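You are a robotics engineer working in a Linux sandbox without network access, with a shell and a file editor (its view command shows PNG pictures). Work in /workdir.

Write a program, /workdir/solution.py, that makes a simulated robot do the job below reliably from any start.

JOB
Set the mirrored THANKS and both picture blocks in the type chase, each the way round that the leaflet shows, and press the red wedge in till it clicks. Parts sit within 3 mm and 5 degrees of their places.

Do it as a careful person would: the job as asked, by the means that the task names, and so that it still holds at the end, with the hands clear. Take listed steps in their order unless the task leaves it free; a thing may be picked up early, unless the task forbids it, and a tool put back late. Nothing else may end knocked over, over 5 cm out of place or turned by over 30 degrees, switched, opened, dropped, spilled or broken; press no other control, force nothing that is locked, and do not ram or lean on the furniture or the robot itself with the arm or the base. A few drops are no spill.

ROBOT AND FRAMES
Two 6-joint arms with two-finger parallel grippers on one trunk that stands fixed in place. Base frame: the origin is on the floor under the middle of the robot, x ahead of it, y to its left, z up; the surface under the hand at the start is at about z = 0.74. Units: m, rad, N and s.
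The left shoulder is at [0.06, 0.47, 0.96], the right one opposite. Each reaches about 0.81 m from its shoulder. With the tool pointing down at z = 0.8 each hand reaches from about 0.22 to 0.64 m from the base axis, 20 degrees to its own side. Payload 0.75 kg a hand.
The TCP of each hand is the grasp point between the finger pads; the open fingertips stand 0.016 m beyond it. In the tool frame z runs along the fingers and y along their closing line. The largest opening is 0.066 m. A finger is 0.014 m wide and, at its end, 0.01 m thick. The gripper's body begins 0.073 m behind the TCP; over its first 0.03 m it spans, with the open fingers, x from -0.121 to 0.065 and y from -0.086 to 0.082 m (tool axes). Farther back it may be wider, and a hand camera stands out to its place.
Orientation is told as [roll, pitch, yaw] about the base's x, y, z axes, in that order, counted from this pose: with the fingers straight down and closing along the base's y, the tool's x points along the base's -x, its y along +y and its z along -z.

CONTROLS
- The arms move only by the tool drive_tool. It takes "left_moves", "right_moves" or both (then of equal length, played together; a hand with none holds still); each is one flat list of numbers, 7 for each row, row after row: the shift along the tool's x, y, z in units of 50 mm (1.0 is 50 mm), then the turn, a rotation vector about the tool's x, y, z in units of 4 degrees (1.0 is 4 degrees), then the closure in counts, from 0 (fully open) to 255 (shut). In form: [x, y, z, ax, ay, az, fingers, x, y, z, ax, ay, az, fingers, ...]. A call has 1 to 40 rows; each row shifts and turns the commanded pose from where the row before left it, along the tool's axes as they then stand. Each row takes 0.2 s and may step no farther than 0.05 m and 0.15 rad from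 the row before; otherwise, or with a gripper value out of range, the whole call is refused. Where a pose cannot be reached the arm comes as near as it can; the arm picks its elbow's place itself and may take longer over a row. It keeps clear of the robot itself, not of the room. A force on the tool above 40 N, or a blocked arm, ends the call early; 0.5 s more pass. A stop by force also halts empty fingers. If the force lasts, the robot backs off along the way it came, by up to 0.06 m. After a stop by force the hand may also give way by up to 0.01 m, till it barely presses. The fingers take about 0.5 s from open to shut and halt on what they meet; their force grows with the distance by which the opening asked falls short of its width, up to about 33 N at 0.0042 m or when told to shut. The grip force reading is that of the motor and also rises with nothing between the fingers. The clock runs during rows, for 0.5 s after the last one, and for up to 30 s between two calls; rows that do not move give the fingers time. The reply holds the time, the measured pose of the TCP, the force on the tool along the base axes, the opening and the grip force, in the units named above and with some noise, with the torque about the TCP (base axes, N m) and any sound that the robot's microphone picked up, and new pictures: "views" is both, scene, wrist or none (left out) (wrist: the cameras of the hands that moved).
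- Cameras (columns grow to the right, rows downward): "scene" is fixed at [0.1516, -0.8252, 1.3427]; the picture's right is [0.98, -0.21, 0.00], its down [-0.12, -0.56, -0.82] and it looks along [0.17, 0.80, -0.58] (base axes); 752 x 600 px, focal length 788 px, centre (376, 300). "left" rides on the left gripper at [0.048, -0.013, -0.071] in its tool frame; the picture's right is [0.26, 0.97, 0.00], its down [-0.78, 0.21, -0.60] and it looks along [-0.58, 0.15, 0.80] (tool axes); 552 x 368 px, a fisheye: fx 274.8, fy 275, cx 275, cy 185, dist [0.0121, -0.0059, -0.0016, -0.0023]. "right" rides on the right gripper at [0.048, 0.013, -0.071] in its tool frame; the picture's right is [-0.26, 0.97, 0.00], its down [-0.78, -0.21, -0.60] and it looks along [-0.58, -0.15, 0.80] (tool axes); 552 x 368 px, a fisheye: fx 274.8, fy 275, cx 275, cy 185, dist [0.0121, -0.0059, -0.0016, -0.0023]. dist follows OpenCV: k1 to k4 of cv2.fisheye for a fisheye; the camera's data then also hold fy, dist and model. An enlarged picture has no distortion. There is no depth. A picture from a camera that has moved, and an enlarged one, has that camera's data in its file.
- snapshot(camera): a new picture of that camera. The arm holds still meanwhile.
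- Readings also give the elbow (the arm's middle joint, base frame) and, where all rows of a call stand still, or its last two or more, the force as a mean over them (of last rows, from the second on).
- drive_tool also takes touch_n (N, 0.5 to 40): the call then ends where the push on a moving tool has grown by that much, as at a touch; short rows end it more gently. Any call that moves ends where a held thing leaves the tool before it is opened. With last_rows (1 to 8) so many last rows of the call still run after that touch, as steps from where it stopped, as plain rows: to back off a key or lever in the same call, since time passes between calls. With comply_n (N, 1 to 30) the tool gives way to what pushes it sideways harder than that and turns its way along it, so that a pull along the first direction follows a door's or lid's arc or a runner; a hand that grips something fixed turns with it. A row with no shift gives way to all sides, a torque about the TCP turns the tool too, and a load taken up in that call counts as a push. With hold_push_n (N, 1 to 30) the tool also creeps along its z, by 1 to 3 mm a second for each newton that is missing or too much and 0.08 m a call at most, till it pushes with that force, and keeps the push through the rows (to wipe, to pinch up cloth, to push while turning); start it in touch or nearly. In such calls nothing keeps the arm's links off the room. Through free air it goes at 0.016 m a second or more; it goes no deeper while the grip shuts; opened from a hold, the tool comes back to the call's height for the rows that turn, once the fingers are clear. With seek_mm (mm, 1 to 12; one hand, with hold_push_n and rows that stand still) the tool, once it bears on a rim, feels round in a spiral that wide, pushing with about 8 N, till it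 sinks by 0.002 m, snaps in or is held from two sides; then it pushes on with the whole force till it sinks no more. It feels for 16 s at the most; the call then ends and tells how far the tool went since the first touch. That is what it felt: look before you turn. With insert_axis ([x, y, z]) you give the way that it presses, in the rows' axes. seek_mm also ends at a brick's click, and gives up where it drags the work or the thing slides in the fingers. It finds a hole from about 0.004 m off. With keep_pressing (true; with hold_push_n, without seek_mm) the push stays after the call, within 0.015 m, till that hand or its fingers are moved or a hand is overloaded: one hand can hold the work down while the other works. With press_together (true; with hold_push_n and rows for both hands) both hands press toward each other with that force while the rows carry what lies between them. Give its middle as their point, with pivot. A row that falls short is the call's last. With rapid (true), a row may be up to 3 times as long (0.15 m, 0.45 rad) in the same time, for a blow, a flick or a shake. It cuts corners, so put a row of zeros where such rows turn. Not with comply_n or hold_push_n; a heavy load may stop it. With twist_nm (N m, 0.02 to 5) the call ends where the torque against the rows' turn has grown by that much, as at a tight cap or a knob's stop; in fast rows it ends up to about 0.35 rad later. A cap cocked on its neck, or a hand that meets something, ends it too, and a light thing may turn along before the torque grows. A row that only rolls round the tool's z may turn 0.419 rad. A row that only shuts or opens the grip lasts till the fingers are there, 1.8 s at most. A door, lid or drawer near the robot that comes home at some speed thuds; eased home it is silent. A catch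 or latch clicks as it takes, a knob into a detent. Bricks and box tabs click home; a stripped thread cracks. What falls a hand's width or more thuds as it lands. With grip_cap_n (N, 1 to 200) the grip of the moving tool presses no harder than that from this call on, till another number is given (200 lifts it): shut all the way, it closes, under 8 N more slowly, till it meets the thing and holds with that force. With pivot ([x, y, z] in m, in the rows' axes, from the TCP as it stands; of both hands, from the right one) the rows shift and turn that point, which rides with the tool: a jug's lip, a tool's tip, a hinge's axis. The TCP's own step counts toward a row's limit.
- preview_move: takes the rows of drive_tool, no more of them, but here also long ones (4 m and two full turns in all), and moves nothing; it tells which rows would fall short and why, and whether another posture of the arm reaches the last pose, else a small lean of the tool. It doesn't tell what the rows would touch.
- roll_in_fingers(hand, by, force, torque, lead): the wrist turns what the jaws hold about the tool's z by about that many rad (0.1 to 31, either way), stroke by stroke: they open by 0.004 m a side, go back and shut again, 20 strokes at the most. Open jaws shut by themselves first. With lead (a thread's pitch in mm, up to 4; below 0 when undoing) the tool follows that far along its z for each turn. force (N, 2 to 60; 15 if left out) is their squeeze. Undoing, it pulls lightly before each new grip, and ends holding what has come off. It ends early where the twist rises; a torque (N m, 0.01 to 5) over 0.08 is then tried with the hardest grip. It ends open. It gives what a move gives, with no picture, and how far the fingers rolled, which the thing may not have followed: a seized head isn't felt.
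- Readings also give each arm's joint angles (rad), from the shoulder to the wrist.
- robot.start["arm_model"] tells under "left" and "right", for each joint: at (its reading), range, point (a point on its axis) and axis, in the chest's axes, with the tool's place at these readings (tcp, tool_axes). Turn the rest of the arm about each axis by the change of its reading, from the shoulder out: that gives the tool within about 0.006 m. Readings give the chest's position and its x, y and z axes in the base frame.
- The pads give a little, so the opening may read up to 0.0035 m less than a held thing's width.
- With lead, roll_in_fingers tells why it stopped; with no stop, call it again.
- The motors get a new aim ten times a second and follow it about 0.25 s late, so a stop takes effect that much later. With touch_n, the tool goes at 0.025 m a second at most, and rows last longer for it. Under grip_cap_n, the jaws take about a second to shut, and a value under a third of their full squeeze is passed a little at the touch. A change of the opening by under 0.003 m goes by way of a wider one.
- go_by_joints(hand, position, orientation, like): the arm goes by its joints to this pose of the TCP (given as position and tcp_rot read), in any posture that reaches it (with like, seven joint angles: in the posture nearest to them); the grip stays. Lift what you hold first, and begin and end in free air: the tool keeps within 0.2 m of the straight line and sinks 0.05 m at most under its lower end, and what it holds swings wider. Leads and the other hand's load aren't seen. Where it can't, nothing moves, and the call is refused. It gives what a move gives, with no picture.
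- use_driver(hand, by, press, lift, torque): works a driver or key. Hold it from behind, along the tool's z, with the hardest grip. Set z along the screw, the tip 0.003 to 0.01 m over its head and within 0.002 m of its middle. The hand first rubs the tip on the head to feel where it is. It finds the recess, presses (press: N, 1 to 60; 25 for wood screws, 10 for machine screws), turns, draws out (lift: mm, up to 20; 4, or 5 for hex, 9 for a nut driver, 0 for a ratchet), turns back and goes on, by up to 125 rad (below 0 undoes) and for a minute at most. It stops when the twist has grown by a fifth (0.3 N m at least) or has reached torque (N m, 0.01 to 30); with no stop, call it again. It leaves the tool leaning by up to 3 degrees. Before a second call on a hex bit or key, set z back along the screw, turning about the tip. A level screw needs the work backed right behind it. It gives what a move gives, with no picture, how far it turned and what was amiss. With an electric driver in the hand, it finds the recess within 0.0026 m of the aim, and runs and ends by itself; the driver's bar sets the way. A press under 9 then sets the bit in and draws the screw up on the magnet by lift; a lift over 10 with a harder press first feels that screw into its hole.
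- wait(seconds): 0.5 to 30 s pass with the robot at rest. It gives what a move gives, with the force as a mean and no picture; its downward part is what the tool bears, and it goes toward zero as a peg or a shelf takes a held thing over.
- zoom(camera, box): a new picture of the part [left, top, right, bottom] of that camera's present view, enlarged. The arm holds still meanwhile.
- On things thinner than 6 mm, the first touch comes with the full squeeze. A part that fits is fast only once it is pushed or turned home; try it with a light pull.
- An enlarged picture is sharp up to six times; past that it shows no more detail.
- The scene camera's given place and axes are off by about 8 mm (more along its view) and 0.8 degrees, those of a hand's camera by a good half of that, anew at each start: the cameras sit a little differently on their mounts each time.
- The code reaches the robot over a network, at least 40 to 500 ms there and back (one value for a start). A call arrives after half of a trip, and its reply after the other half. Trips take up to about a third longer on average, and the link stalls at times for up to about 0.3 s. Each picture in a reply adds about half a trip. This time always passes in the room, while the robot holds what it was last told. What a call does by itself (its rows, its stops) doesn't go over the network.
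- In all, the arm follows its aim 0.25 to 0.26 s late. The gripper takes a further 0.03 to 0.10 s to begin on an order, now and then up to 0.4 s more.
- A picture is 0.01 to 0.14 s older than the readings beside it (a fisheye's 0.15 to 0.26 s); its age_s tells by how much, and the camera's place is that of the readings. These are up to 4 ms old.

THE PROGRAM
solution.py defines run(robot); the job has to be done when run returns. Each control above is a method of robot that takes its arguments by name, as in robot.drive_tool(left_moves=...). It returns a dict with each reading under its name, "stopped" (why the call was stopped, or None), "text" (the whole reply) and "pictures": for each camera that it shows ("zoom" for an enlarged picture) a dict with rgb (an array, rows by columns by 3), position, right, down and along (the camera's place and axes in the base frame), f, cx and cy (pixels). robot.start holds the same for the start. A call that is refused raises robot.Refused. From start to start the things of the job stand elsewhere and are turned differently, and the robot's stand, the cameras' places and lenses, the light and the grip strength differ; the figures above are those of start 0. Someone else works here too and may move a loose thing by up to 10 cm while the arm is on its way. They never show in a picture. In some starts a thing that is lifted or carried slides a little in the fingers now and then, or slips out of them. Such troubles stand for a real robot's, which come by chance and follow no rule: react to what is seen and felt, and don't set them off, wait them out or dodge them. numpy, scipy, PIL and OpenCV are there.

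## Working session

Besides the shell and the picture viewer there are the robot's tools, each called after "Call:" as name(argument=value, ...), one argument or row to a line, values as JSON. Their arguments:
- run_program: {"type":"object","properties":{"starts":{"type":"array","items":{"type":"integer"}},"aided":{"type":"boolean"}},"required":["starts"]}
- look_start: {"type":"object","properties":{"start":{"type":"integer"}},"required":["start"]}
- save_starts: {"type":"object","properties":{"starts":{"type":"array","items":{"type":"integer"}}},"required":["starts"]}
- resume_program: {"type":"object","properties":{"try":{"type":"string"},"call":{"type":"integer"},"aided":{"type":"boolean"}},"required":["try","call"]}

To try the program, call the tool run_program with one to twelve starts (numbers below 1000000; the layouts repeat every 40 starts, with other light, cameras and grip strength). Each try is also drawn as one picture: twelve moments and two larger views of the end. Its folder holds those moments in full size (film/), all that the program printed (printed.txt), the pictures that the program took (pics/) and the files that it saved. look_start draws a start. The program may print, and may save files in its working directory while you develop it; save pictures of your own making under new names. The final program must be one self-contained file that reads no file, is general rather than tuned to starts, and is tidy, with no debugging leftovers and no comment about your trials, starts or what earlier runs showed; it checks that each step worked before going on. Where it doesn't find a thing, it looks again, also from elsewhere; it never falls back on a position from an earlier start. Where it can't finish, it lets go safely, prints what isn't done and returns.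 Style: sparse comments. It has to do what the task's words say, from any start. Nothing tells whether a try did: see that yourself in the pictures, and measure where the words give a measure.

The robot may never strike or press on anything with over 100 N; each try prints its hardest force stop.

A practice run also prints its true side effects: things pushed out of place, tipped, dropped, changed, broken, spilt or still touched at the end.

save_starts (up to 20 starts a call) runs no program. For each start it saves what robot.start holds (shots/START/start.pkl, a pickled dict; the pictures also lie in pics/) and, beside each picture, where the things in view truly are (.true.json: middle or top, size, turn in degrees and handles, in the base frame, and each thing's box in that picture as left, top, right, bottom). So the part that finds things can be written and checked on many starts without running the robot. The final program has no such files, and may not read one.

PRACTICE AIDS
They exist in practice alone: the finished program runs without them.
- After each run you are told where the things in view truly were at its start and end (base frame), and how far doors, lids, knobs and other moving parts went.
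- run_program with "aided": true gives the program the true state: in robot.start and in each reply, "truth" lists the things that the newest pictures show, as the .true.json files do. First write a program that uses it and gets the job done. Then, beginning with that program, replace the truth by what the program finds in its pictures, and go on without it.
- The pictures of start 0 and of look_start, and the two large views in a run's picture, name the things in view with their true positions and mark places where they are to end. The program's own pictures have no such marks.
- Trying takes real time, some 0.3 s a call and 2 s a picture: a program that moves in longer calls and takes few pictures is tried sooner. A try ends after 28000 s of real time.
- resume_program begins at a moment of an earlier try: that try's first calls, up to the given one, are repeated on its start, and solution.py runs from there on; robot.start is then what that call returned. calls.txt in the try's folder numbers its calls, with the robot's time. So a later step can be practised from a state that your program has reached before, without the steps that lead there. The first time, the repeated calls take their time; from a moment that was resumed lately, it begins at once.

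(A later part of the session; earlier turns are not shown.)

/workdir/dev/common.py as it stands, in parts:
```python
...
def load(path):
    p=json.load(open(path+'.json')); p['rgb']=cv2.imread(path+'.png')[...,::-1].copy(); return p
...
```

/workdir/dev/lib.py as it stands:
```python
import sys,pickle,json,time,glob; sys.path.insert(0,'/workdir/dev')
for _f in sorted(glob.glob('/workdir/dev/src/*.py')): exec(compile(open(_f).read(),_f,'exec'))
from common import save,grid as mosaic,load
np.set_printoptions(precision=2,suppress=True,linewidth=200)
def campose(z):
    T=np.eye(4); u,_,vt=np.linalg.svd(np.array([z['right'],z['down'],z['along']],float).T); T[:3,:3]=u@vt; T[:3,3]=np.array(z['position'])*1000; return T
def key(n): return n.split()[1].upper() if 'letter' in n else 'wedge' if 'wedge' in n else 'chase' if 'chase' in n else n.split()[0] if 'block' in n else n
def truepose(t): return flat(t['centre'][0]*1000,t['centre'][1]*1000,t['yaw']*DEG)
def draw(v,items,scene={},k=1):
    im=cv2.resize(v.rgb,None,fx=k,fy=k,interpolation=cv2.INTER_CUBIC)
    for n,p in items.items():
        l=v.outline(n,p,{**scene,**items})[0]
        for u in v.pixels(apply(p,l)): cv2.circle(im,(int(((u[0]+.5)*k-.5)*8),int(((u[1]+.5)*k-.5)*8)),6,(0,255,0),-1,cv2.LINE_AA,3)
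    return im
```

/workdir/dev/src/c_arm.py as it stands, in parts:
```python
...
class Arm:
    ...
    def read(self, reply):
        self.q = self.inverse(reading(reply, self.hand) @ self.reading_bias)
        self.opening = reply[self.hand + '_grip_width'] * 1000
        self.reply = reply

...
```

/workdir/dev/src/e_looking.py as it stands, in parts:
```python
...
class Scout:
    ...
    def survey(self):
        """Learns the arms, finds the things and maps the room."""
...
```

```bash
cd /workdir; cat runs/037_start70/log.txt | head -60; ls runs/037_start70/s runs/037_start70/pics; cat dev/src/g_job.py
```

```text
[2] surveyed, missing ['S', 'K', 'N', 'A', 'H', 'T', 'fern', 'daisy', 'wedge'] cpu 3
[2] TROUBLE go_by_joints was refused: it found no way there; nothing moved
[3] surveyed, missing ['S', 'K', 'N', 'A', 'H', 'T', 'fern', 'daisy', 'wedge'] cpu 3
[3] TROUBLE go_by_joints was refused: it found no way there; nothing moved
[4] surveyed, missing ['S', 'K', 'N', 'A', 'H', 'T', 'fern', 'daisy', 'wedge'] cpu 3
[4] TROUBLE go_by_joints was refused: it found no way there; nothing moved
[5] surveyed, missing ['S', 'K', 'N', 'A', 'H', 'T', 'fern', 'daisy', 'wedge'] cpu 3
[5] TROUBLE go_by_joints was refused: it found no way there; nothing moved
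[6] surveyed, missing ['S', 'K', 'N', 'A', 'H', 'T', 'fern', 'daisy', 'wedge'] cpu 3
[6] TROUBLE go_by_joints was refused: it found no way there; nothing moved
[9] END cpu 3
runs/037_start70/pics:
000_left.json
000_left.png
000_right.json
000_right.png
000_scene.json
000_scene.png

runs/037_start70/s:


# ---------------------------------------------------------------- the job

CARRY, RIM = 41.0, CHASE_SIZE[2] - FLOOR_Z
CHASE_SLACK = (5, 5, 3, 0.012, 0.012, 0.03)
SNUG, SEATED, PERCHED = (2, 2, 2, 0.008, 0.008, 0.05), (3, 0.5, 0.7, 0.008, 0.008, 0.02), (4, 4, 2, 0.1, 0.1, 0.1)


def surroundings(name, pose, margin):
    low, high = SHAPES[name].bounds
    return apply(pose, box(low[0] - margin, high[0] + margin, low[1] - margin, high[1] + margin, low[2], high[2]))


def misplacement(name, pose):
    """How a pose in the chase's frame differs from the part's place there."""
    return min(map(offset, inv(seat(name)) @ pose @ turn(z=ways_round(name))), key=lambda miss: norm(miss[3:]))


def perches(name):
    """Steps from a part's place to poses in which it rides on the rim: level, or with one side up."""
    pitch, roll = np.arcsin(np.minimum(RIM / np.array(SIZES[name][:2]), 0.42))
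    return shift(z=RIM / np.array([1, 2, 2, 2, 2])) @ turn([0, roll, -roll, 0, 0], [0, 0, 0, pitch, -pitch])


def rise(name, step):
    """How far a step lifts the part's highest-going corner."""
    return (apply(step, SHAPES[name].corners) - SHAPES[name].corners)[:, 2].max()


class Job(Planner):
    """Moves the parts, checking each step with the hand's camera."""

    def __init__(self, robot):
        super().__init__(robot)
        self.last_seen, self.home, self.lost_chase, self.pull_due = {}, None, False, True
        self.presses = self.searches = 0

    @property
    def clicked(self):
        return bool(self.sounds) and self.sounds[-1] != 'pop'

    def refit(self, view, name, slack, *stages):
        """Fits a part from one set of guesses after another, till the fit is good."""
        scene, fits = self.scene(view), []
        for guesses in stages:
            fits += [view.match(name, guess, slack, scene) for guess in guesses]
            fit = max(fits, key=lambda fit: fit.score * min(fit.count, 80))
            if fit.score > 0.65:
                break
        return fit

    def put_chase(self, chase):
        self.things.update({name: chase @ pose for name, pose in self.seated.items()}, chase=chase)

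    def over_chase(self, name, pose):
        return gap(name, resting(name, pose), {'chase': self.things['chase']}) < -5

    def see_chase(self, view):
        """Fits the chase where it is expected and, as long as that is poor, from ever farther off."""
        chase, fits = self.things['chase'], []
        for steps in ([(0, 0)], [(-4, 0), (4, 0), (0, -4), (0, 4)], itertools.product((-15, -9, 9, 15), (-4, 0, 4))):
            for step in steps:
                self.put_chase(chase @ shift(*step))
                scene = self.scene(view)
                fits.append(view.fit('chase', scene['chase'], CHASE_SLACK, scene, anchor=levelled(chase)))
            fit = max(fits, key=lambda fit: fit.score * fit.worst)
            if fit.worst > (0.45 if len(fits) == 1 else 0.3):
                break
        if fit.score < 0.35 or fit.worst < 0.22:
            self.put_chase(chase)
            self.lost_chase = True
            raise Trouble('the chase is not where it was')
        self.put_chase(fit.pose)

    def see_load(self, view):
        """Measures how the part sits between the fingers, where it may have slid or swung."""
        arm = view.arm

        def slipped(*choices):
            x, z, angle = np.reshape(np.meshgrid(*choices), (3, -1))
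            return arm.tool @ shift(x, 0, z + TIP - 4) @ turn(y=angle) @ shift(z=4 - TIP) @ arm.held

        closing = abs(arm.held[1, :3])
        fit = self.refit(view, arm.load, (*3 - 2 * closing, *0.01 + 0.07 * closing), [arm.part],
                         slipped((-5, 0, 5), (0, 5), (-0.2, 0, 0.2)),
                         slipped((-3, 3), (0, 5), (-0.7, -0.45, 0.45, 0.7)))
        if fit.score < 0.35:
            raise Trouble(f'the {arm.load} does not sit in the fingers as expected')
        arm.held = inv(arm.tool) @ fit.pose

    def see_part(self, view, name, either_way):
        """Looks for a part near its place, where it may also lie the other way round."""
        pose = self.things.pop(name)
        ways = np.array([0, 180] if either_way and pose[2, 2] > 0.8 else [0])
        scene = self.scene(view)
        found = view.recognise(name, pose, 14, np.add.outer(ways, (-8, 0, 8)).ravel(), scene)
        if best_quality(found) < 0.25:
            # In strong glare the search fails, but the edges still show.
            found = [view.match(name, pose, LEVEL, scene, 4)]
            if found[0].score < 0.33:
                raise Trouble(f'the {name} is not where it was')
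        fits = [view.fit(name, way, SNUG, scene, 1.0) for way in spun(name, found[0].pose, ways * DEG)]
        self.things[name] = max(fits, key=lambda fit: fit.score).pose

    def see_way_up(self):
        """The H's bar is only a hair above its middle, which shows from straight above alone."""
        view = self.look(self.arms, self.things['H'][:2, 3], 150, 35, (0, 0))
        if view:
            self.see_part(view, 'H', True)

    def take_hold(self, move):
        """Grips a thing; tells False if the closer look calls for a new plan."""
        name, grasp, arm = move.name, move.grasp, move.grasp.arm
        planned = self.things[name]
        self.travel(arm, arm.joints_for(shift(z=HOVER) @ planned @ move.twist @ grasp.pose),
                    closure=closure_for(opening_for(grasp, move.twist)))
        if name == 'chase':
            self.see_chase(arm.zoom(surroundings(name, planned, 5)))
        else:
            self.see_part(arm.zoom(surroundings(name, planned, 18)), name, name not in ('H', 'N', 'wedge'))
        if norm(offset(inv(planned) @ self.things[name])[3:]) > 0.2:
            return False
        pose = self.things[name] @ move.twist
        arm.reach(shift(z=17) @ pose @ grasp.pose, step=8)
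        arm.reach(pose @ grasp.pose)
        arm.open_to(0)
        arm.play([])
        if abs(arm.opening + 1 - grasp.width) > 2.5:
            raise Trouble(f'the fingers did not close on the sides of the {name}')
        if name != 'chase':
            arm.load, arm.held = name, inv(grasp.pose)
            arm.held[[0, 2], 3] = (inv(arm.tool) @ pose)[[0, 2], 3]
            del self.things[name]
            self.seated.pop(name, None)
        return True

    def lift(self, arm):
        """Raises the load; one in the row is first eased off its neighbour, which it would drag along."""
        bottom = apply(arm.part, SHAPES[arm.load].corners)[:, 2].min()
        if arm.load in LETTERS and 'wedge' not in self.seated and bottom < TABLE_Z + CHASE_SIZE[2]:
            if self.over_chase(arm.load, arm.part):
                arm.go(shift(*2.5 * self.things['chase'][:3, 0]) @ arm.tool, 1)
        arm.go(shift(z=max(TABLE_Z + CARRY - bottom, 0)) @ arm.tool, 8)

    def let_go(self, arm):
        if arm.load:
            self.things[arm.load], arm.load = arm.part, None
        arm.relax()
        above = shift(z=CARRY) @ arm.tool
        arm.open_to(arm.opening + 1 + ALLOWANCE)
        arm.go(above, 6, rest=2)

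    def lower(self, arm, goal):
        """Feels the way down to a pose for the load, and tells where that stops relative to it."""
        places, trim = [(inv(goal) @ arm.part)[:3, 3]], arm.trim
        while places[-1][2] > 0 and (len(places) < 4 or places[-1][2] < places[-3][2] - 1):
            arm.go(goal @ shift(z=max(places[-1][2] - 3, -2)) @ inv(arm.held), 1.5)
            places.append((inv(goal) @ arm.part)[:3, 3])
        arm.trim = trim
        return places[-1]

    def feel_in(self, arm, goal):
        """Lowers the load into a pocket; if it bears on the rim, slides it about there till it sinks."""
        place = first = self.lower(arm, goal)
        sweeps = [(0, 1), (0, -1), (1, 0), (-1, 0), (0, 1), (0, -1)][:6 if arm.load in POCKETS else 2]
        for sweep in np.multiply(sweeps, np.where(first[:2] > 0, -2.5, 2.5)):
            if not RIM - 3.5 < place[2] < RIM + 3:
                break
            arm.go(goal @ shift(*sweep, place[2]) @ inv(arm.held), 0.7, push=4)
            place = (inv(goal) @ arm.part)[:3, 3]
            if place[2] < first[2] - 1.5:
                place = first = self.lower(arm, goal @ shift(*place[:2] / 2))
        return first

    def set_down(self, arm, pose):
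        name = arm.load
        self.stopovers.append((name, pose[:2, 3]))
        self.lift(arm)
        self.travel(arm, arm.joints_for(shift(z=CARRY) @ pose @ inv(arm.held)))
        with suppress(Trouble):
            self.see_load(arm.zoom(surroundings(name, arm.part, 8)))
        arm.go(shift(z=6) @ pose @ inv(arm.held))
        if self.lower(arm, shift(z=-3) @ pose)[2] > 11:
            raise Trouble(f'something is in the way of the {name}')
        self.let_go(arm)
        self.things[name] = resting(name, self.things[name])

    def pull(self, arm, pose):
        """Slides the gripped chase over the table bit by bit, with more force whenever it stalls."""
        start, step = arm.tool, (pose - self.things['chase'])[:2, 3]
        self.pulls, self.lost_chase = self.pulls + 1, True
        way, gone, force = unit(step), 0, 6
        while gone < norm(step) - 5 and force < 26:
            arm.go(shift(*way * min(gone + 7, norm(step))) @ start, drag=force * way)
            before, gone = gone, way @ (arm.tool - start)[:2, 3]
            force += 1.5 * (gone - before < 2.5)
        self.put_chase(shift(*(arm.tool - start)[:2, 3]) @ self.things['chase'])
        self.let_go(arm)

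    def insert(self, arm):
        """Lowers the load into its pocket; a letter goes in a little to the side and is slid home."""
        name = arm.load
        slid = name in LETTERS and [*LETTERS, 'wedge'][LETTERS.index(name) + 1] not in self.seated
        overruns = [misplacement(letter, self.seated[letter])[0] for letter in LETTERS if letter in self.seated]
        spare = max([0] + overruns[-1:])
        entry, bias = seat(name) @ shift(x=(4 + spare) * slid + spare / 2 * (name == 'wedge')), np.zeros(2)

        def above(height):
            return self.things['chase'] @ entry @ shift(*bias, height) @ inv(arm.held)

        def hover(height):
            arm.go(above(height), rest=2)
            view, held = arm.zoom(surroundings(name, arm.part, 32)), arm.held
            self.see_load(view)
            self.see_chase(view)
            swing = norm(offset(inv(held) @ arm.held)[3:])
            if swing > 0.05 and self.strain([Grasp(arm, UPRIGHT, 0, 0, 0)], above(0)[None]).min() == np.inf:
                raise Trouble(f'the {name} has swung too far in the fingers')
            arm.reach(above(height))

        miss = misplacement(name, inv(self.things['chase']) @ arm.part)
        if norm(miss[:2]) > 6 or norm(miss[3:]) > 0.2:
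            self.lift(arm)
            self.travel(arm, arm.joints_for(above(CARRY - FLOOR_Z)))
            hover(GLYPH_Z + 8)
            hover(GLYPH_Z + 4 if name in LETTERS and not slid or name == 'wedge' else RIM + 6)
        for _ in range(8):
            miss = self.feel_in(arm, self.things['chase'] @ entry @ shift(*bias))
            if miss[2] < RIM - 3.5:
                break
            bias = np.clip(bias - 0.4 * (miss[:2] + bias), -1.5, 1.5)
            hover(max(miss[2], RIM) + 6)
        else:
            raise Trouble(f'the {name} does not go into its pocket')
        place = self.things['chase'] @ seat(name)
        if slid:
            for x in (1.5, -1, -2, -3):
                arm.go(place @ shift(x, 0, min(miss[2] + 1, 4)) @ inv(arm.held), 1)
                if (inv(place) @ arm.part)[0, 3] < 0:
                    break
        if name == 'wedge':
            self.press(arm)
        self.let_go(arm)
        view = arm.zoom(surroundings(name, self.things[name], 40))
        self.see_chase(view)
        if self.sits(view, name) < 1:
            self.inspect([name])

    def press(self, arm):
        """Pushes down ever harder till the wedge clicks."""
        for push in range(4, 28, 4):
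            arm.follow([arm.q], push=push, rest=2)
            if self.clicked and push > 4:
                break

    def press_again(self):
        """Presses the wedge, which stands in its place, with the shut fingertips."""
        grasps = self.grasps('wedge')
        grasp = grasps[self.seat_costs('wedge', grasps, self.things['chase'][None]).argmin()]
        arm, top = grasp.arm, seat('wedge') @ shift(z=8) @ grasp.pose
        self.travel(arm, arm.joints_for(shift(z=HOVER - 8) @ self.things['chase'] @ top), closure=closure_for(8))
        self.see_chase(arm.zoom(surroundings('wedge', self.things['wedge'], 60)))
        for height in (12, 6, 3, 0):
            arm.go(shift(z=height) @ self.things['chase'] @ top, 2)
        self.press(arm)
        self.presses += 1
        arm.relax()
        arm.go(shift(z=HOVER) @ arm.tool, 6)

    def sits(self, view, name):
        """1 if a view shows the part down in its place, -1 if it shows otherwise, 0 if it can't tell."""
        chase, scene = self.things['chase'], self.scene(view)
        along = misplacement(name, inv(chase) @ self.things[name])[0] * (name in LETTERS)
        place = chase @ seat(name) @ shift(along, 0, 0.7)
        fit = self.refit(view, name, SEATED, [place], place @ shift(x=[-3, 3]))
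        if fit.count < 25 or view.likeness(name, place, scene) is None:
            return 0
        rivals = [view.match(name, perch, PERCHED, scene) for perch in place @ perches(name)]
        if fit.score < 0.25 or not self.in_place(name, fit.pose) or any(
                rival.score > fit.score + 0.04 and rise(name, inv(place) @ rival.pose) > 3.5 for rival in rivals):
            return -1
        self.things[name], self.seated[name] = fit.pose, inv(chase) @ fit.pose
        return 1

    def in_place(self, name, pose):
        """Till the wedge closes the row, the letters may stand a little apart."""
        miss = misplacement(name, inv(self.things['chase']) @ pose)
        play = 4.5 if name in LETTERS and not self.clicked else 2.7
        return -2.7 < miss[0] < play and abs(miss[1:3]).max() < 2 and norm(miss[3:]) < 4 * DEG

    def inspect(self, names):
        """Views parts in the chase from side after side, till two more views speak for each than against it."""
        votes = Counter()
        for side in SIDES + SIDES[:2]:
            doubtful = [name for name in names if abs(votes[name]) < 2]
            if not doubtful:
                break
            middle = np.mean([seat(name)[:3, 3] for name in doubtful], axis=0) * 0.7
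            view = self.look(self.arms, apply(self.things['chase'], middle), 190, 100, side)
            if view:
                self.see_chase(view)
                votes.update({name: self.sits(view, name) for name in doubtful})
        astray = [name for name in names if votes[name] <= 0]
        for name in astray:
            self.seated.pop(name, None)
            self.last_seen[name] = self.things.pop(name)
        if astray:
            raise Trouble('not in place: ' + ', '.join(astray))

    def carry_out(self, move):
        if move.cost == np.inf:
            self.pull_due = True
            raise Trouble(f'no hand can bring the {move.name} to its place')
        arm, setbacks = move.grasp.arm, self.setbacks[move.name]
        try:
            if not self.take_hold(move):
                return
            if move.name == 'chase':
                self.pull(arm, move.to)
            elif move.to is None:
                self.insert(arm)
            else:
                self.set_down(arm, move.to)
                setbacks.clear()
        except Trouble:
            setbacks[arm, move.grasp.quarter] += 1
            self.mishaps[move.name, arm, move.grasp.quarter, move.grasp.tilt] += 1
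            raise

    def put_aside(self, arm):
        """Sets the load down on the nearest free place."""
        places, crowding = self.free_places(arm.load, {}, FACES)
        costs = self.strain([Grasp(arm, inv(arm.held), 0, 0, 0)], places)[0] + crowding
        costs += norm((places - arm.part)[:, :3, 3], axis=1) / 300
        self.set_down(arm, places[costs.argmin()])

    def free_hands(self):
        for arm in self.arms:
            if arm.load and arm.opening > 5:
                self.put_aside(arm)
            elif arm.load:
                self.last_seen[arm.load], arm.load = arm.part, None
            if arm.tool[2, 3] < TABLE_Z + HOVER + TIP:
                self.let_go(arm)

    def seek(self):
        """Looks for lost things where they were last seen, and then all over the table."""
        if self.lost_chase:
            views = [self.look(self.arms, self.things['chase'][:2, 3], 380, 200, side) for side in SIDES[:2]]
            self.put_chase(self.find_chase([view for view in views if view]))
            self.lost_chase, self.pull_due = False, True
        lost = [name for name in self.missing if name in self.last_seen]
        for name in lost:
            near = middle_of(name, self.last_seen[name])[:2]
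            if name in self.missing and self.over_chase(name, self.last_seen[name]):
                self.examine([name], near, SIZES[name][0] / 2 + 10)
                if name in self.things and self.in_place(name, self.things[name]):
                    self.seated[name] = inv(self.things['chase']) @ self.things[name]
            if name in self.missing:
                views = [self.look(self.arms, near, 330, 160, side) for side in SIDES[:2]]
                self.find_lost(lost, [view for view in views if view], near)
        if self.missing:
            self.searches += 1
            views = [view for arm in self.arms for view in self.scan(arm, SIDES[self.searches % len(SIDES)])]
            self.find_lost(lost, views, self.things['chase'][:2, 3])
            if set(self.missing) - set(lost):
                self.find_parts(views)
        if self.missing:
            raise Trouble('not in sight: ' + ', '.join(self.missing))

    def step(self):
        """Does the next thing that is due; tells True when all is done."""
        self.free_hands()
        if not self.views:
            self.survey()
            self.home = self.things['chase']
        self.last_seen.update(self.things)
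        names = [name for name in ORDER if name not in self.seated]
        if self.missing or self.lost_chase:
            self.seek()
        elif 'wedge' in self.seated and set(names) & set(LETTERS):
            self.carry_out(self.plan('wedge', {'chase': self.things['chase']}))
        elif names and self.pull_due:
            move, blocking = self.plan_pull(names, self.home)
            self.pull_due = bool(move)
            if move:
                self.carry_out(self.plan(blocking[0], {'chase': move.to}) if blocking else move)
        elif names:
            if names == ['wedge']:
                self.inspect(list(self.seated))
            elif names[0] == 'H':
                self.see_way_up()
            self.carry_out(self.plan(names[0]))
        elif not self.clicked and self.presses < 3:
            self.press_again()
        else:
            self.inspect(ORDER)
            return True
        return False

    def work(self):
        troubles = Counter()
        for _ in range(120):
            try:
                if self.step():
                    break
            except (Trouble, ValueError) as trouble:
                print(f'Trouble: {trouble}.')
                troubles[str(trouble)] += 1
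                if troubles[str(trouble)] == 5 or troubles.total() == 25:
                    break
        self.withdraw()
        undone = [f'the {name} is not in its place' for name in ORDER if name not in self.seated]
        undone += ['the wedge has not clicked'] * (not self.clicked)
        print('Not done: ' + '; '.join(undone) + '.' if undone else 'The type is set and the wedge has clicked.')

    def withdraw(self):
        for _ in range(3):
            try:
                self.free_hands()
                for arm in self.arms:
                    self.park(arm)
                return
            except (Trouble, ValueError) as trouble:
                print(f'Trying again: {trouble}.')


def run(robot):
    Job(robot).work()
```

```bash
cd /workdir; cat dev/src/e_looking.py; cat dev/log.py
```

```text
# ---------------------------------------------------------------- getting about and looking

SURVEY_Z = TABLE_Z + TALLEST + 60
SIDES = ((-0.45, 0.25), (-0.2, -0.5), (0.0, 0.5), (-0.6, -0.2))


def best_quality(found):
    return max([one.quality for one in found], default=0)


class Scout:
    """Both arms, with what their cameras have found of the room and of the job's things."""

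    def __init__(self, robot):
        self.sounds = []
        self.arms = [Arm(robot, hand, self.sounds) for hand in ('right', 'left')]
        self.room, self.things, self.seated, self.views = Room(), {}, {}, []

    def others(self, *names):
        return {name: pose for name, pose in self.things.items() if name not in names}

    def scene(self, view):
        """All that is known to be before a view's camera."""
        arm, tool = view.arm, view.arm.tool_at(view.q)
        fingers = {side: tool @ shift(y=side * arm.opening / 2) for side in (1, -1)}
        return {**self.things, **fingers, **({arm.load: tool @ arm.held} if arm.load else {})}

    def route(self, arm, goal):
        """The shortest way to a posture that keeps clear; a load stays low and over the table."""
        ends, loaded = arm.tool_at(np.array([arm.q, goal])), bool(arm.load)
        lowest = apply(arm.held, SHAPES[arm.load].corners) if loaded else box(-5, 5, -35, 35, TIP, TIP)
        need = min(25, *self.room.clearance(ends) - 3)
        floor = min(TABLE_Z + FLOOR_Z + GLYPH_Z + 8, apply(ends, lowest)[..., 2].min() - 1)
        ways = [[]]
        for share, back, lift in itertools.product((0.1, 0.5, 0.9), (0, 50, 100, 170), (0, 25, 70, 160, 300)):
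            place = ends[0, :3, 3] + share * (ends[1, :3, 3] - ends[0, :3, 3]) + (-back, 0, lift)
            if not loaded or look_up(self.room.inland, place) > 30:
                via = arm.joints_for(shift(*np.minimum(place, (np.inf, np.inf, SURVEY_Z))) @ DOWN)
                ways.append([np.r_[via[:5], roll] for roll in (arm.q[5], goal[5])])
        raised = arm.joints_for(shift(z=np.maximum(SURVEY_Z - ends[:, 2, 3], 0)) @ ends)
        ways += [raised] + [arm.joints_for(shift(-back) @ ends) for back in (50, 100) if not loaded]
        best = []
        for way in ways:
            stops = [arm.q, *way, goal]
            path = np.concatenate([arm.glide(*leg) for leg in zip(stops, stops[1:])])
            tools = arm.tool_at(path)
            short = np.maximum([need - self.room.clearance(tools).min(), floor - apply(tools, lowest)[..., 2].min(),
                                500 * (0.02 - arm.margin(path[:-1]).min(initial=1))], 0).sum()
            best.append((30 * short + len(path) + loaded * tools[:, 2, 3].max() / 5, path))
            if not len(way) and not short:
                break
        return min(best, key=lambda entry: entry[0])[1]

    def travel(self, arm, goal, **options):
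        for other in self.arms:
            if other is not arm and not other.parked:
                self.park(other)
        arm.parked = False
        if arm.adrift:
            arm.take_over()
        arm.trim /= 2
        path = np.r_[[arm.q], self.route(arm, goal)]
        try:
            arm.follow(path[1:], rest=2, **options)
        except Blocked:
            self.room.unreached.append(arm.tool_at(goal))
            arm.follow(path[norm(path[1:] - arm.q, axis=1).argmin()::-1])
            raise

    def park(self, arm):
        if arm.adrift:
            arm.take_over()
        arm.follow(self.route(arm, arm.joints_for(shift(260, -470 * arm.side, SURVEY_Z) @ DOWN)))
        arm.parked = True

    def viewpoint(self, arm, point, distance, side, yaw=None):
        """A posture that shows a point from about this side, in the part of the picture that the fingers leave free."""
        leans = np.arange(-0.75, 0.76, 0.15)
        yaws = np.arange(12) * 30 * DEG if yaw is None else yaw + np.array([-0.2, 0, 0.2])
        x, y, z, more = np.reshape(np.meshgrid(leans, leans, yaws, np.arange(0, 280, 35)), (4, -1))
        tools = turn(x, y) @ turn(z=z) @ DOWN
        seen = apply(arm.mount, unit(np.array([0, -0.42, 1])) * (distance + more[:, None]))
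        tools[:, :3, 3] = point - np.einsum('ijk,ik->ij', tools[:, :3, :3], seen)
        postures = arm.joints_for(tools)
        sight = apply(tools, arm.mount[:3, 3]) - point
        cost = norm(unit(sight)[:, :2] - side, axis=1) + more / 300 + 0.08 * norm(postures - arm.q, axis=1)
        cramped = (self.room.clearance(tools) < 30) | (tools[:, 2, 3] < TABLE_Z + 70)
        cost[cramped | self.room.barred(tools) | (arm.margin(postures) < 0.08)] = np.inf
        if self.views:
            cost += look_up(self.room.space, point + np.linspace(0.2, 1, 9)[:, None, None] * sight).min(0) < 1
        return cost.min(), postures[cost.argmin()]

    def look(self, arms, point, distance, half, side, yaw=None):
        """Takes the best placed of these arms to view a point of the table."""
        point = np.array([*point[:2], TABLE_Z + 10])
        choices = [(*self.viewpoint(arm, point, distance, side, yaw), arm) for arm in arms]
        cost, posture, arm = min(choices, key=lambda choice: choice[0] + 0.2 * choice[2].parked)
        if cost == np.inf:
            return None
        self.travel(arm, posture)
        return arm.zoom_on(point, half)

    def scan(self, arm, side=(-0.25, 0)):
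        """Pictures of the arm's half of the table."""
        points = ((380, 480), (380, 290), (380, 90), (600, 90), (600, 290), (600, 480))
        views = [self.look([arm], (x, -y * arm.side), 380, 190, (side[0], -side[1] * arm.side), 0.27 * arm.side)
                 for x, y in points]
        return [view for view in views if view]

    def seat_camera(self, arm):
        """Measures where the camera sits relative to the fingers, with the table behind them."""
        fits = []
        for x, y in ((250, 200), (250, 60), (330, 130), (330, 300)):
            self.travel(arm, arm.joints_for(shift(x, -y * arm.side, SURVEY_Z - 20) @ DOWN))
            fits.append(arm.fingertips())
            if fits[-1].score > 0.72:
                break
        best = max(fits, key=lambda fit: fit.score)
        if best.score < 0.45:
            raise Trouble(f'the {arm.hand} camera does not make out its fingers')
        arm.mount = inv(best.pose) @ arm.mount

    def find_chase(self, views):
        found = []
        for view in sorted(views, key=lambda view: abs(view.middle[1])):
            found += view.identify([('chase', UPRIGHT)], view.middle, 170)
            if best_quality(found) > 0.6:
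                break
        if best_quality(found) < 0.3:
            raise Trouble('the chase is not in sight')
        return levelled(max(found, key=lambda one: one.quality).pose)

    def learn_arms(self, chase):
        """Views the chase from several sides with each hand, and so learns how the arms' readings err."""
        views, sightings = [], []
        for arm in self.arms:
            for yaw, x, y in ((-0.5, -0.1, -0.4), (0.2, -0.35, 0.3), (0.8, 0.1, -0.1), (1.4, -0.5, -0.1),
                              (2.2, -0.3, -0.45), (2.8, -0.2, 0.1)):
                view = self.look([arm], chase[:2, 3], 330, 135, (x, y * arm.side), yaw * arm.side)
                found = view.identify([('chase', UPRIGHT)], chase[:2, 3], 80) if view else []
                if best_quality(found) > 0.3:
                    views.append(view)
                    seen = view.fit('chase', found[0].pose, LOOSE, reach=1.5).pose
                    sightings.append((arm, view.q, inv(view.camera) @ seen))
        if not sightings:
            raise Trouble('the chase is not where it was seen')
        chase = calibrate(sightings, chase)
        for arm in self.arms:
            misses = [norm((inv(chase) @ arm.camera_at(q) @ seen)[:3, 3]) for one, q, seen in sightings if one is arm]
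            if np.sum(np.less(misses, 3)) < 4:
                raise Trouble(f'the {arm.hand} views of the chase do not agree')
        self.things['chase'] = chase
        return views

    @property
    def missing(self):
        return [name for name in SIZES if name not in self.things]

    def read_spot(self, views, centre, radius):
        """What the missing parts' looks make of a spot, from as many of the views as that takes."""
        guesses = [(name, UPRIGHT) for name in self.missing if SIZES[name][0] < 3 * radius]
        found = []
        for view in filter(None, views):
            found += view.identify(guesses, centre, max(8, radius - 12))
            if best_quality(found) > 0.55:
                break
        return found

    def take_in(self, found):
        for quality, name, pose, _ in sorted(found, key=lambda one: -one.quality):
            if quality > 0.3 and name in self.missing and distance_to(self.things, middle_of(name, pose)) > 2:
                self.things[name] = levelled(pose)

    def find_parts(self, views):
        """Finds the missing parts in these views, then looks more closely at spots that are left over."""
        places, found = list(spots(views, self.things)), []
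        for centre, radius in places:
            point = np.r_[centre, TABLE_Z]
            showing = [view for view in views if view.inside(view.pixels(point + box(-15, 15, -15, 15, 0, 20))).all()]
            showing.sort(key=lambda view: abs(unit(view.eye - point)[2] - 0.87))
            found.append(self.read_spot(showing[:3], centre, radius))
        self.take_in([one for entries in found for one in entries])
        for k in np.argsort([-best_quality(entries) for entries in found])[:14]:
            centre, radius = places[k]
            if self.missing and distance_to(self.things, np.r_[centre, TABLE_Z + 10]) > 3:
                closer = (self.look(self.arms, centre, 230, radius + 45, side) for side in SIDES[:2])
                self.take_in(self.read_spot(closer, centre, radius))

    def examine(self, lost, centre, radius):
        """Views a spot from several sides: for any loose part face up, then for a lost one lying otherwise."""
        base = shift(z=10 * (distance_to({'chase': self.things['chase']}, np.r_[centre, TABLE_Z + 5]) < 0))
        views = [self.look(self.arms, centre, 170, radius + 45, side) for side in SIDES[:3]]
        views = [(view, self.scene(view)) for view in views if view]
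        loose = [name for name in SIZES if name not in self.seated and SIZES[name][0] < 4 * radius]
        best = Find(0.27, None, None, None)
        for stage, (names, enough) in enumerate(((loose, 0.33), (lost, 0.55), (lost, 0.55), (lost, 1))):
            guesses = [(name, stance) for name in names for stance in base @ lies(name)[stage]]
            for view, scene in views[:2]:
                for one in view.identify(guesses, centre, max(12, radius - 10), scene=scene)[:4]:
                    if distance_to(self.others('chase'), middle_of(one.name, one.pose)) > 2:
                        seen = [other.recognise(one.name, one.pose, 8, [0], around) for other, around in views]
                        quality = np.mean([best_quality(found) for found in seen])
                        best = max(best, one._replace(quality=quality), key=lambda find: find.quality)
            if best.quality > enough:
                break
        if best.name:
            self.things[best.name] = best.pose

    def find_lost(self, names, views, near):
        """Examines the spots that are new in these views, the nearest to a point first."""
        places = [place for place in spots(views, self.things) if look_up(self.room.inland, np.r_[place[0], 0]) > 0]
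        for centre, radius in sorted(places, key=lambda place: norm(place[0] - near))[:4]:
            lost = [name for name in names if name in self.missing and SIZES[name][0] < 4 * radius]
            if lost and distance_to(self.others('chase'), np.r_[centre, TABLE_Z + 10]) > 3:
                self.examine(lost, centre, radius)

    def survey(self):
        """Learns the arms, finds the things and maps the room."""
        for arm in self.arms:
            self.park(arm)
        views = []
        for arm in self.arms:
            self.seat_camera(arm)
            views += self.scan(arm)
        views += self.learn_arms(self.find_chase(views))
        for view in views:
            view.camera = view.arm.camera_at(view.q)
        self.views = views
        self.room.carve(views, self.things)
        self.find_parts(views)
        self.room.carve(views, self.things)


# ================================================================ development logging
import pickle, time, os, traceback, base64, zlib
np.set_printoptions(precision=2,suppress=True,linewidth=200)
Arm.force=property(lambda a:np.array(a.reply[a.hand+'_force']))
def key(n): return n.split()[1].upper() if 'letter' in n else 'wedge' if 'wedge' in n else 'chase' if 'chase' in n else n.split()[0] if 'block' in n else n
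def show(p): return ' '.join('%.1f'%v for v in offset(p)*[1,1,1,57.3,57.3,57.3])
LOG=open('log.txt','w'); CALLS=[0]; NV=[0]; TRUTH={}
def log(*a): print('[%d]'%CALLS[0],*a,file=LOG,flush=True)
class Spy:
    def __init__(s,r): s.r=r; s.start=r.start; s.Refused=r.Refused
    def __getattr__(s,n):
        f=getattr(s.r,n)
        def g(**k):
            if time.process_time()>900: raise RuntimeError('CPU cap')
            o=f(**k); CALLS[0]+=1
            for t in o.get('truth') or []: TRUTH[key(t['name'])]=t
            extra={k:v for k,v in o.items() if not k.startswith(('left','right','chest')) and 'times' not in k and k not in('clock','text','pictures','truth','stopped')}
            extra.pop('stops so far',0)
            if o.get('stopped') or extra: log('   REPLY',o.get('stopped'),{k:v for k,v in extra.items() if 'stopped' not in k})
            elif any(w in o['text'] for w in ('click','thud','sound')): log('   TEXT',o['text'])
            return o
        return g
def draw(v,items,scene={}):
    im=v.rgb.copy()
    for n,p in items.items():
        l=v.outline(n,p,{**scene,**items})[0]
        for u in v.pixels(apply(p,l)): cv2.circle(im,(int(u[0]*8),int(u[1]*8)),6,(0,255,0),-1,cv2.LINE_AA,3)
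    return im
def pack(v): return (v.arm.hand,v.q,v.camera,dict(rgb=cv2.imencode('.png',v.rgb)[1],f=v.focal,cx=v.centre[0]+.35,cy=v.centre[1]+.35))
def keep(tag,v,**k):
    NV[0]+=1; os.makedirs('d',exist_ok=True); pickle.dump(dict(view=pack(v),truth=dict(TRUTH),**k),open('d/%04d_%s.pkl'%(CALLS[0],tag),'wb'))
def wrap(cls,name):
    def deco(f):
        old=getattr(cls,name); setattr(cls,name,lambda self,*a,**k:f(old,self,*a,**k))
    return deco
@wrap(Job,'refit')
def _(old,j,view,name,slack,*stages):
    guess=stages[0][0]; f=old(j,view,name,slack,*stages); log('  fit',name,'%.2f'%f.score,f.count,'moved',show(inv(guess)@f.pose))
    keep('fit_'+name,view,name=name,guess=guess,slack=slack,scene=j.scene(view),anchor=None,fit=tuple(f)); return f
@wrap(Job,'see_chase')
def _(old,j,view):
    guess,scene,fits,fit=j.things['chase'],j.scene(view),[],view.fit
    def spy(*a,**k): fits.append(fit(*a,**k)); return fits[-1]
    view.fit=spy
    try: old(j,view)
    finally:
        del view.fit; f=max(fits,key=lambda f:f.score*f.worst); log('  fit chase %.2f %.2f'%(f.score,f.worst),f.count,'n%d'%len(fits),'moved',show(inv(guess)@f.pose))
        keep('fit_chase',view,name='chase',guess=guess,slack=CHASE_SLACK,scene=scene,anchor=levelled(guess),fit=tuple(f))
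@wrap(View,'identify')
def _(old,v,guesses,centre,radius,yaws=ALL_YAWS,scene=None):
    f=[tuple(o) for o in old(v,guesses,centre,radius,yaws,scene)]; names=list(dict(guesses))
    if names!=['chase'] and f and (scene or f[0][0]>.2): log('  identify',np.round(centre),[(n,round(float(q),2),round(yaw_of(p)/DEG),*(['tipped'] if p[2,2]<.5 else [])) for q,n,p,_ in f[:3]],show(inv(flat(*centre,yaw_of(f[0][2])))@f[0][2]) if f else '')
    if scene and len(yaws)>1: keep('id_'+names[0],v,guesses=guesses,centre=centre,radius=radius,yaws=yaws,scene=scene,found=f)
    return [Find(*o) for o in f]
@wrap(Job,'take_hold')
def _(old,j,m):
    g=m.grasp; log('MOVE %s %.1f %s q%d t%d%s%s'%(m.name,m.cost,g.arm.hand[0],g.quarter,round(g.tilt/DEG),' skew%d'%(np.arcsin(np.sin(yaw_of(m.twist)))/DEG) if abs(np.sin(yaw_of(m.twist)))>.1 else '',' ->%d,%d'%tuple(m.to[:2,3]) if m.to is not None else ''),'from',np.round(j.things[m.name][:2,3]),'cpu',round(time.process_time()))
    try: return old(j,m)
    finally: log('  opening %.1f'%g.arm.opening,show(g.pose@g.arm.held) if g.arm.load else '')
@wrap(Job,'feel_in')
def _(old,j,arm,goal):
    go=arm.go
    def spy(*r,**k): go(*r,**k); log('    sweep' if k.get('push') else '    down',show(inv(goal)@arm.part),arm.force)
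    arm.go=spy; log('    from',show(inv(goal)@arm.part),arm.force,'bias',(inv(j.things['chase']@seat(arm.load))@goal)[:2,3])
    try: return old(j,arm,goal)
    finally: del arm.go
@wrap(Job,'press')
def _(old,j,arm):
    fo=arm.follow; goal=j.things['chase']@seat('wedge')
    def spy(*r,**k): o=fo(*r,**k); log('    press',apply(inv(goal)@arm.tool,(0,0,TIP)),arm.force,arm.opening); return o
    arm.follow=spy
    try: return old(j,arm)
    finally: del arm.follow
@wrap(Job,'see_way_up')
def _(old,j):
    p=j.things['H']; look=j.look
    def spy(*a,**k):
        v=look(*a,**k); v and keep('up_H',v,name='H',guess=p,scene=j.scene(v)); return v
    j.look=spy
    try: old(j)
    finally: del j.look
    log('  WAYUP',round(yaw_of(p)/DEG),round(yaw_of(j.things['H'])/DEG))
@wrap(Job,'sits')
def _(old,j,view,name):
    o=old(j,view,name); log('  RESULT',name,misplacement(name,inv(j.things['chase'])@j.things[name])*[1,1,1,57.3,57.3,57.3],('unseen','ok','BAD')[o]); return o
def state(j):
    return dict(job={k:v for k,v in j.__dict__.items() if k not in('robot','arms','room','views','setbacks','mishaps')},room=(j.room.heights.astype(np.float16),j.room.inland>0),
      arms=[{k:({a:(b if a!='rgb' else b.shape) for a,b in v.items()} if k=='lens' else {a:b for a,b in v.items() if a not in('pictures','truth')} if k=='reply' else v) for k,v in a.__dict__.items() if k!='robot'} for a in j.arms],calls=CALLS[0])
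def revive(o,robot):
    j=Job.__new__(Job); j.__dict__.update(o['job']); j.robot=robot; j.setbacks=defaultdict(Counter); j.mishaps=Counter(); j.views=[None]; j.__dict__.setdefault('pulls',0); j.__dict__.setdefault('stopovers',[]); j.__dict__.setdefault('sounds',[]); j.room=Room(); j.room.set(o['room'][0].astype(float),o['room'][1]); j.arms=[]
    for d in o['arms']:
        a=Arm.__new__(Arm); a.adrift=False; a.trim=np.zeros(6); a.reading_bias=np.eye(4); a.__dict__.update(d); a.robot=robot; a.sounds=j.sounds; a.lens['rgb']=np.zeros(a.lens['rgb'],np.uint8); j.arms.append(a)
    CALLS[0]=o['calls']; return j
@wrap(Job,'step')
def _(old,j):
    os.makedirs('s',exist_ok=True); j.views and pickle.dump(state(j),open('s/%04d.pkl'%CALLS[0],'wb'))
    try: return old(j)
    except Trouble as t: log('TROUBLE',t); raise
    except ValueError: log('TROUBLE BUG',traceback.format_exc()); raise
def dump(job,name='survey.pkl'):
    r=job.arms[0].robot
    o=dict(start={k:v for k,v in r.start.items() if k!='pictures'},lens=r.start['pictures'],things=job.things,found=None,
      arms={a.hand:(a.mount,a.errors) for a in job.arms},views=[(v.arm.hand,v.q,dict(rgb=v.rgb,f=v.focal,cx=v.centre[0]+.35,cy=v.centre[1]+.35)) for v in job.views])
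    pickle.dump(o,open(name,'wb'))
@wrap(Job,'survey')
def _(old,j):
    try: old(j)
    finally: dump(j); log('surveyed, missing',j.missing,'cpu',round(time.process_time()))
TRACK=[]
@wrap(Arm,'follow')
def _(old,a,path,**k):
    q0,aim0=a.q,a.aim; o=old(a,path,**k) or True; TRACK.append(dict(call=CALLS[0],hand=a.hand,q0=q0,aim0=aim0,q=a.q,aim=a.aim,target=path[-1],heading=a.heading,force=a.force,ok=o,who=[f.name for f in traceback.extract_stack()[-9:]],J=a.jacobian(a.q,(0,0,26)))); return o
RESUME=None
_run=run
def run(robot):
    try:
        if RESUME: revive(pickle.loads(zlib.decompress(base64.b64decode(RESUME))),Spy(robot)).work()
        else: _run(Spy(robot))
    except Exception: log(traceback.format_exc()); print(traceback.format_exc()[-600:])
    pickle.dump(TRACK,open('track.pkl','wb')); log('END cpu',round(time.process_time()))
```

View /workdir/runs/037_start70/film.png

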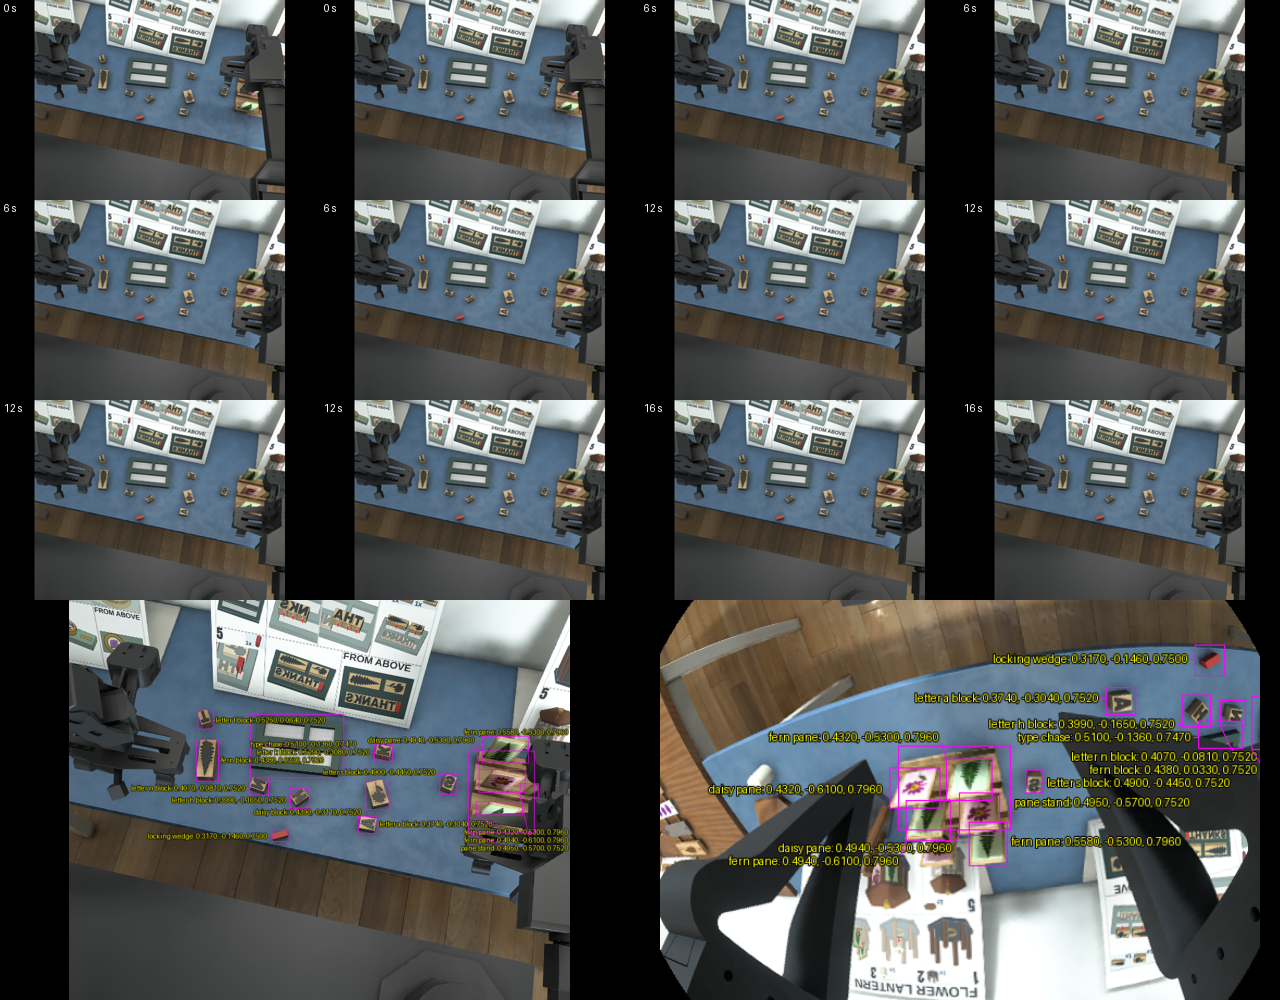

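```bash
cd /workdir; cat > dev/t1.py <<'E'
exec(open('/workdir/dev/sv.py').read())
import glob,pickle
rows=[]
for f in sorted(glob.glob('runs/03[3-7]*/survey.pkl')):
    o=pickle.load(open(f,'rb')); s=o['start']
    for h in ('left','right'):
        p=np.array(s[h+'_position']); 
        if h=='left' or '70' in f: print(f.split('/')[1],h[0],np.round(p,3),np.round(s[h+'_tcp_rot'],2),np.round(s[h+'_joint angles'],2))
o=pickle.load(open('runs/037_start70/survey.pkl','rb'))
print(o['start']['arm_model']['left'])
E
python dev/t1.py
```

```text
033_start41 l [0.35 0.   0.98] [ 0.02  0.01 -0.01] [1.01 0.84 0.   0.53 0.   1.79 1.  ]
033_start42 l [ 0.29 -0.02  0.99] [ 0.02  0.01 -0.  ] [1.13 0.74 0.   0.67 0.   1.76 1.13]
033_start43 l [0.31 0.17 1.06] [ 0.02  0.01 -0.  ] [0.87 0.12 0.   1.42 0.   1.63 0.87]
033_start44 l [0.33 0.12 1.  ] [ 0.02  0.01 -0.  ] [0.91 0.32 0.   1.33 0.   1.51 0.91]
033_start45 l [0.28 0.09 1.06] [ 0.02  0.01 -0.  ] [1.06 0.31 0.   1.14 0.   1.72 1.05]
033_start46 l [0.34 0.08 0.98] [ 0.02  0.01 -0.01] [0.94 0.46 0.   1.17 0.   1.53 0.94]
033_start47 l [0.34 0.11 1.  ] [ 0.02  0.01 -0.  ] [0.92 0.36 0.   1.28 0.   1.52 0.92]
033_start48 l [0.37 0.19 1.02] [ 0.01  0.02 -0.  ] [0.73 0.23 0.   1.4  0.   1.53 0.73]
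033_start49 l [0.34 0.09 1.02] [ 0.02  0.01 -0.  ] [0.94 0.44 0.   1.09 0.   1.64 0.93]
033_start50 l [0.35 0.22 1.04] [ 0.01  0.02 -0.  ] [0.7  0.1  0.   1.51 0.   1.55 0.7 ]
033_start51 l [0.3  0.18 1.06] [ 0.02  0.01 -0.  ] [0.87 0.08 0.   1.46 0.   1.62 0.87]
034_start48 l [0.37 0.19 1.02] [ 0.01  0.02 -0.  ] [0.73 0.23 0.   1.4  0.   1.53 0.73]
034_start51 l [0.3  0.18 1.06] [ 0.02  0.01 -0.  ] [0.87 0.08 0.   1.46 0.   1.62 0.87]
034_start52 l [0.29 0.04 1.06] [ 0.02  0.01 -0.  ] [1.08 0.5  0.   0.85 0.   1.82 1.08]
034_start53 l [0.35 0.01 0.97] [ 0.02  0.01 -0.  ] [1.01 0.79 0.   0.65 0.   1.72 1.  ]
034_start54 l [0.27 0.11 1.07] [ 0.02  0.01 -0.  ] [1.05 0.23 0.   1.25 0.   1.68 1.04]
034_start55 l [0.29 0.04 1.04] [ 0.02  0.01 -0.  ] [1.09 0.52 0.   0.88 0.   1.77 1.09]
034_start56 l [0.34 0.08 1.02] [ 0.02  0.01 -0.  ] [0.94 0.48 0.   1.02 0.   1.66 0.94]
034_start57 l [0.38 0.17 0.97] [ 0.02  0.02 -0.  ] [0.75 0.31 0.   1.45 0.   1.4  0.74]
034_start58 l [0.41 0.2  0.97] [0.01 0.02 0.  ] [0.66 0.33 0.   1.43 0.   1.41 0.66]
034_start62 l [0.39 0.16 0.97] [ 0.02  0.02 -0.  ] [0.76 0.35 0.   1.38 0.   1.43 0.76]
035_start57 l [0.38 0.17 0.97] [ 0.02  0.02 -0.  ] [0.75 0.31 0.   1.45 0.   1.4  0.74]
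035_start59 l [0.28 0.09 1.06] [ 0.02  0.01 -0.  ] [1.06 0.31 0.   1.16 0.   1.7  1.05]
035_start60 l [0.33 0.12 1.03] [ 0.02  0.01 -0.  ] [0.91 0.3  0.   1.27 0.   1.6  0.9 ]
035_start61 l [ 0.29 -0.01  0.95] [ 0.02  0.01 -0.01] [1.13 0.67 0.   0.94 0.   1.56 1.12]
035_start63 l [0.33 0.14 0.99] [ 0.02  0.01 -0.  ] [0.9  0.25 0.   1.45 0.   1.46 0.89]
035_start64 l [0.37 0.19 1.  ] [ 0.01  0.01 -0.  ] [0.73 0.23 0.   1.45 0.   1.48 0.73]
035_start65 l [0.28 0.09 1.06] [ 0.02  0.01 -0.  ] [1.06 0.29 0.   1.17 0.   1.71 1.05]
035_start66 l [0.28 0.06 1.06] [ 0.02  0.01 -0.  ] [1.07 0.4  0.   1.03 0.   1.74 1.06]
035_start67 l [0.32 0.15 1.05] [ 0.02  0.02 -0.  ] [0.88 0.18 0.   1.38 0.   1.6  0.88]
035_start68 l [0.33 0.12 0.98] [ 0.02  0.01 -0.  ] [0.91 0.33 0.   1.4  0.   1.44 0.91]
036_start103 l [0.32 0.15 1.02] [ 0.02  0.01 -0.  ] [0.89 0.21 0.   1.45 0.   1.51 0.88]
036_start68 l [0.33 0.12 0.98] [ 0.02  0.01 -0.  ] [0.91 0.33 0.   1.4  0.   1.44 0.91]
036_start69 l [0.38 0.17 0.99] [ 0.01  0.02 -0.  ] [0.75 0.29 0.   1.4  0.   1.47 0.74]
036_start81 l [0.28 0.05 1.04] [ 0.02  0.01 -0.  ] [1.08 0.46 0.   0.99 0.   1.72 1.08]
036_start84 l [0.33 0.12 0.99] [ 0.02  0.01 -0.  ] [0.91 0.3  0.   1.4  0.   1.46 0.9 ]
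036_start85 l [0.34 0.09 1.04] [ 0.02  0.01 -0.  ] [0.94 0.45 0.   1.   0.   1.71 0.93]
036_start88 l [0.32 0.15 1.05] [ 0.02  0.01 -0.  ] [0.88 0.19 0.   1.37 0.   1.6  0.88]
036_start94 l [0.35 0.07 0.98] [ 0.02  0.01 -0.  ] [0.95 0.5  0.   1.13 0.   1.53 0.95]
036_start96 l [0.35 0.05 0.97] [ 0.02  0.01 -0.  ] [0.96 0.56 0.   1.03 0.   1.57 0.96]
036_start97 l [0.28 0.09 1.07] [ 0.02  0.01 -0.  ] [1.06 0.32 0.   1.1  0.   1.75 1.05]
037_start70 l [0.29 0.01 1.07] [ 0.02  0.01 -0.01] [1.11 0.71 0.   0.45 0.   2.   1.1 ]
037_start70 r [ 0.41 -0.44  1.02] [0.   0.02 0.  ] [ 0.09 -0.02  0.    1.72  0.    1.45  0.09]
037_start71 l [0.33 0.13 0.99] [ 0.02  0.01 -0.  ] [0.91 0.29 0.   1.41 0.   1.46 0.9 ]
037_start72 l [0.35 0.22 1.03] [ 0.01  0.02 -0.  ] [0.7  0.1  0.   1.55 0.   1.51 0.7 ]
037_start73 l [0.33 0.14 1.02] [0.02 0.01 0.  ] [0.9  0.25 0.   1.39 0.   1.53 0.89]
037_start74 l [0.33 0.12 0.98] [ 0.02  0.01 -0.  ] [0.91 0.33 0.   1.4  0.   1.43 0.91]
037_start75 l [0.35 0.23 1.01] [ 0.01  0.02 -0.  ] [0.7  0.1  0.   1.63 0.   1.44 0.7 ]
037_start76 l [0.39 0.15 0.97] [ 0.02  0.02 -0.  ] [0.78 0.39 0.   1.31 0.   1.46 0.77]
037_start77 l [0.35 0.07 1.  ] [ 0.02  0.01 -0.  ] [0.95 0.52 0.   1.03 0.   1.61 0.95]
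037_start78 l [0.31 0.17 1.07] [ 0.02  0.01 -0.  ] [0.87 0.12 0.   1.4  0.   1.65 0.87]
037_start79 l [0.41 0.28 1.  ] [ 0.01  0.02 -0.  ] [0.49 0.15 0.   1.6  0.   1.42 0.49]
{'at': [1.10776, 0.71175, 0.0, 0.45413, 0.00122, 1.9984, 1.1006], 'range': [[-3.05433, 3.05433], [-1.81514, 1.22173], [0.0, 0.0], [0.03491, 3.10669], [-3.05433, 3.05433], [-1.8326, 2.19911], [-3.05433, 3.05433]], 'point': [[0.06, 0.47, -0.0481], [0.06, 0.47, 0.0], [0.06, 0.47, 0.0], [0.1677, 0.2544, 0.1883], [0.2498, 0.0899, 0.2671], [0.2908, 0.0077, 0.3065], [0.2897, 0.0097, 0.2018]], 'axis': [[0.0, 0.0, -1.0], [0.8947, 0.4467, 0.0], [0.0, 0.0, 0.0], [0.8947, 0.4467, 0.0], [-0.4106, 0.8223, -0.3941], [0.8949, 0.4463, -0.0012], [0.0111, -0.0197, 0.9997]], 'slides': [False, False, False, False, False, False, False], 'tcp': [0.2887, 0.0116, 0.1068], 'tool_axes': [[-0.9999, 0.0068, 0.0105], [0.007, 0.9998, 0.0196], [-0.0103, 0.0197, -0.9998]]}
```

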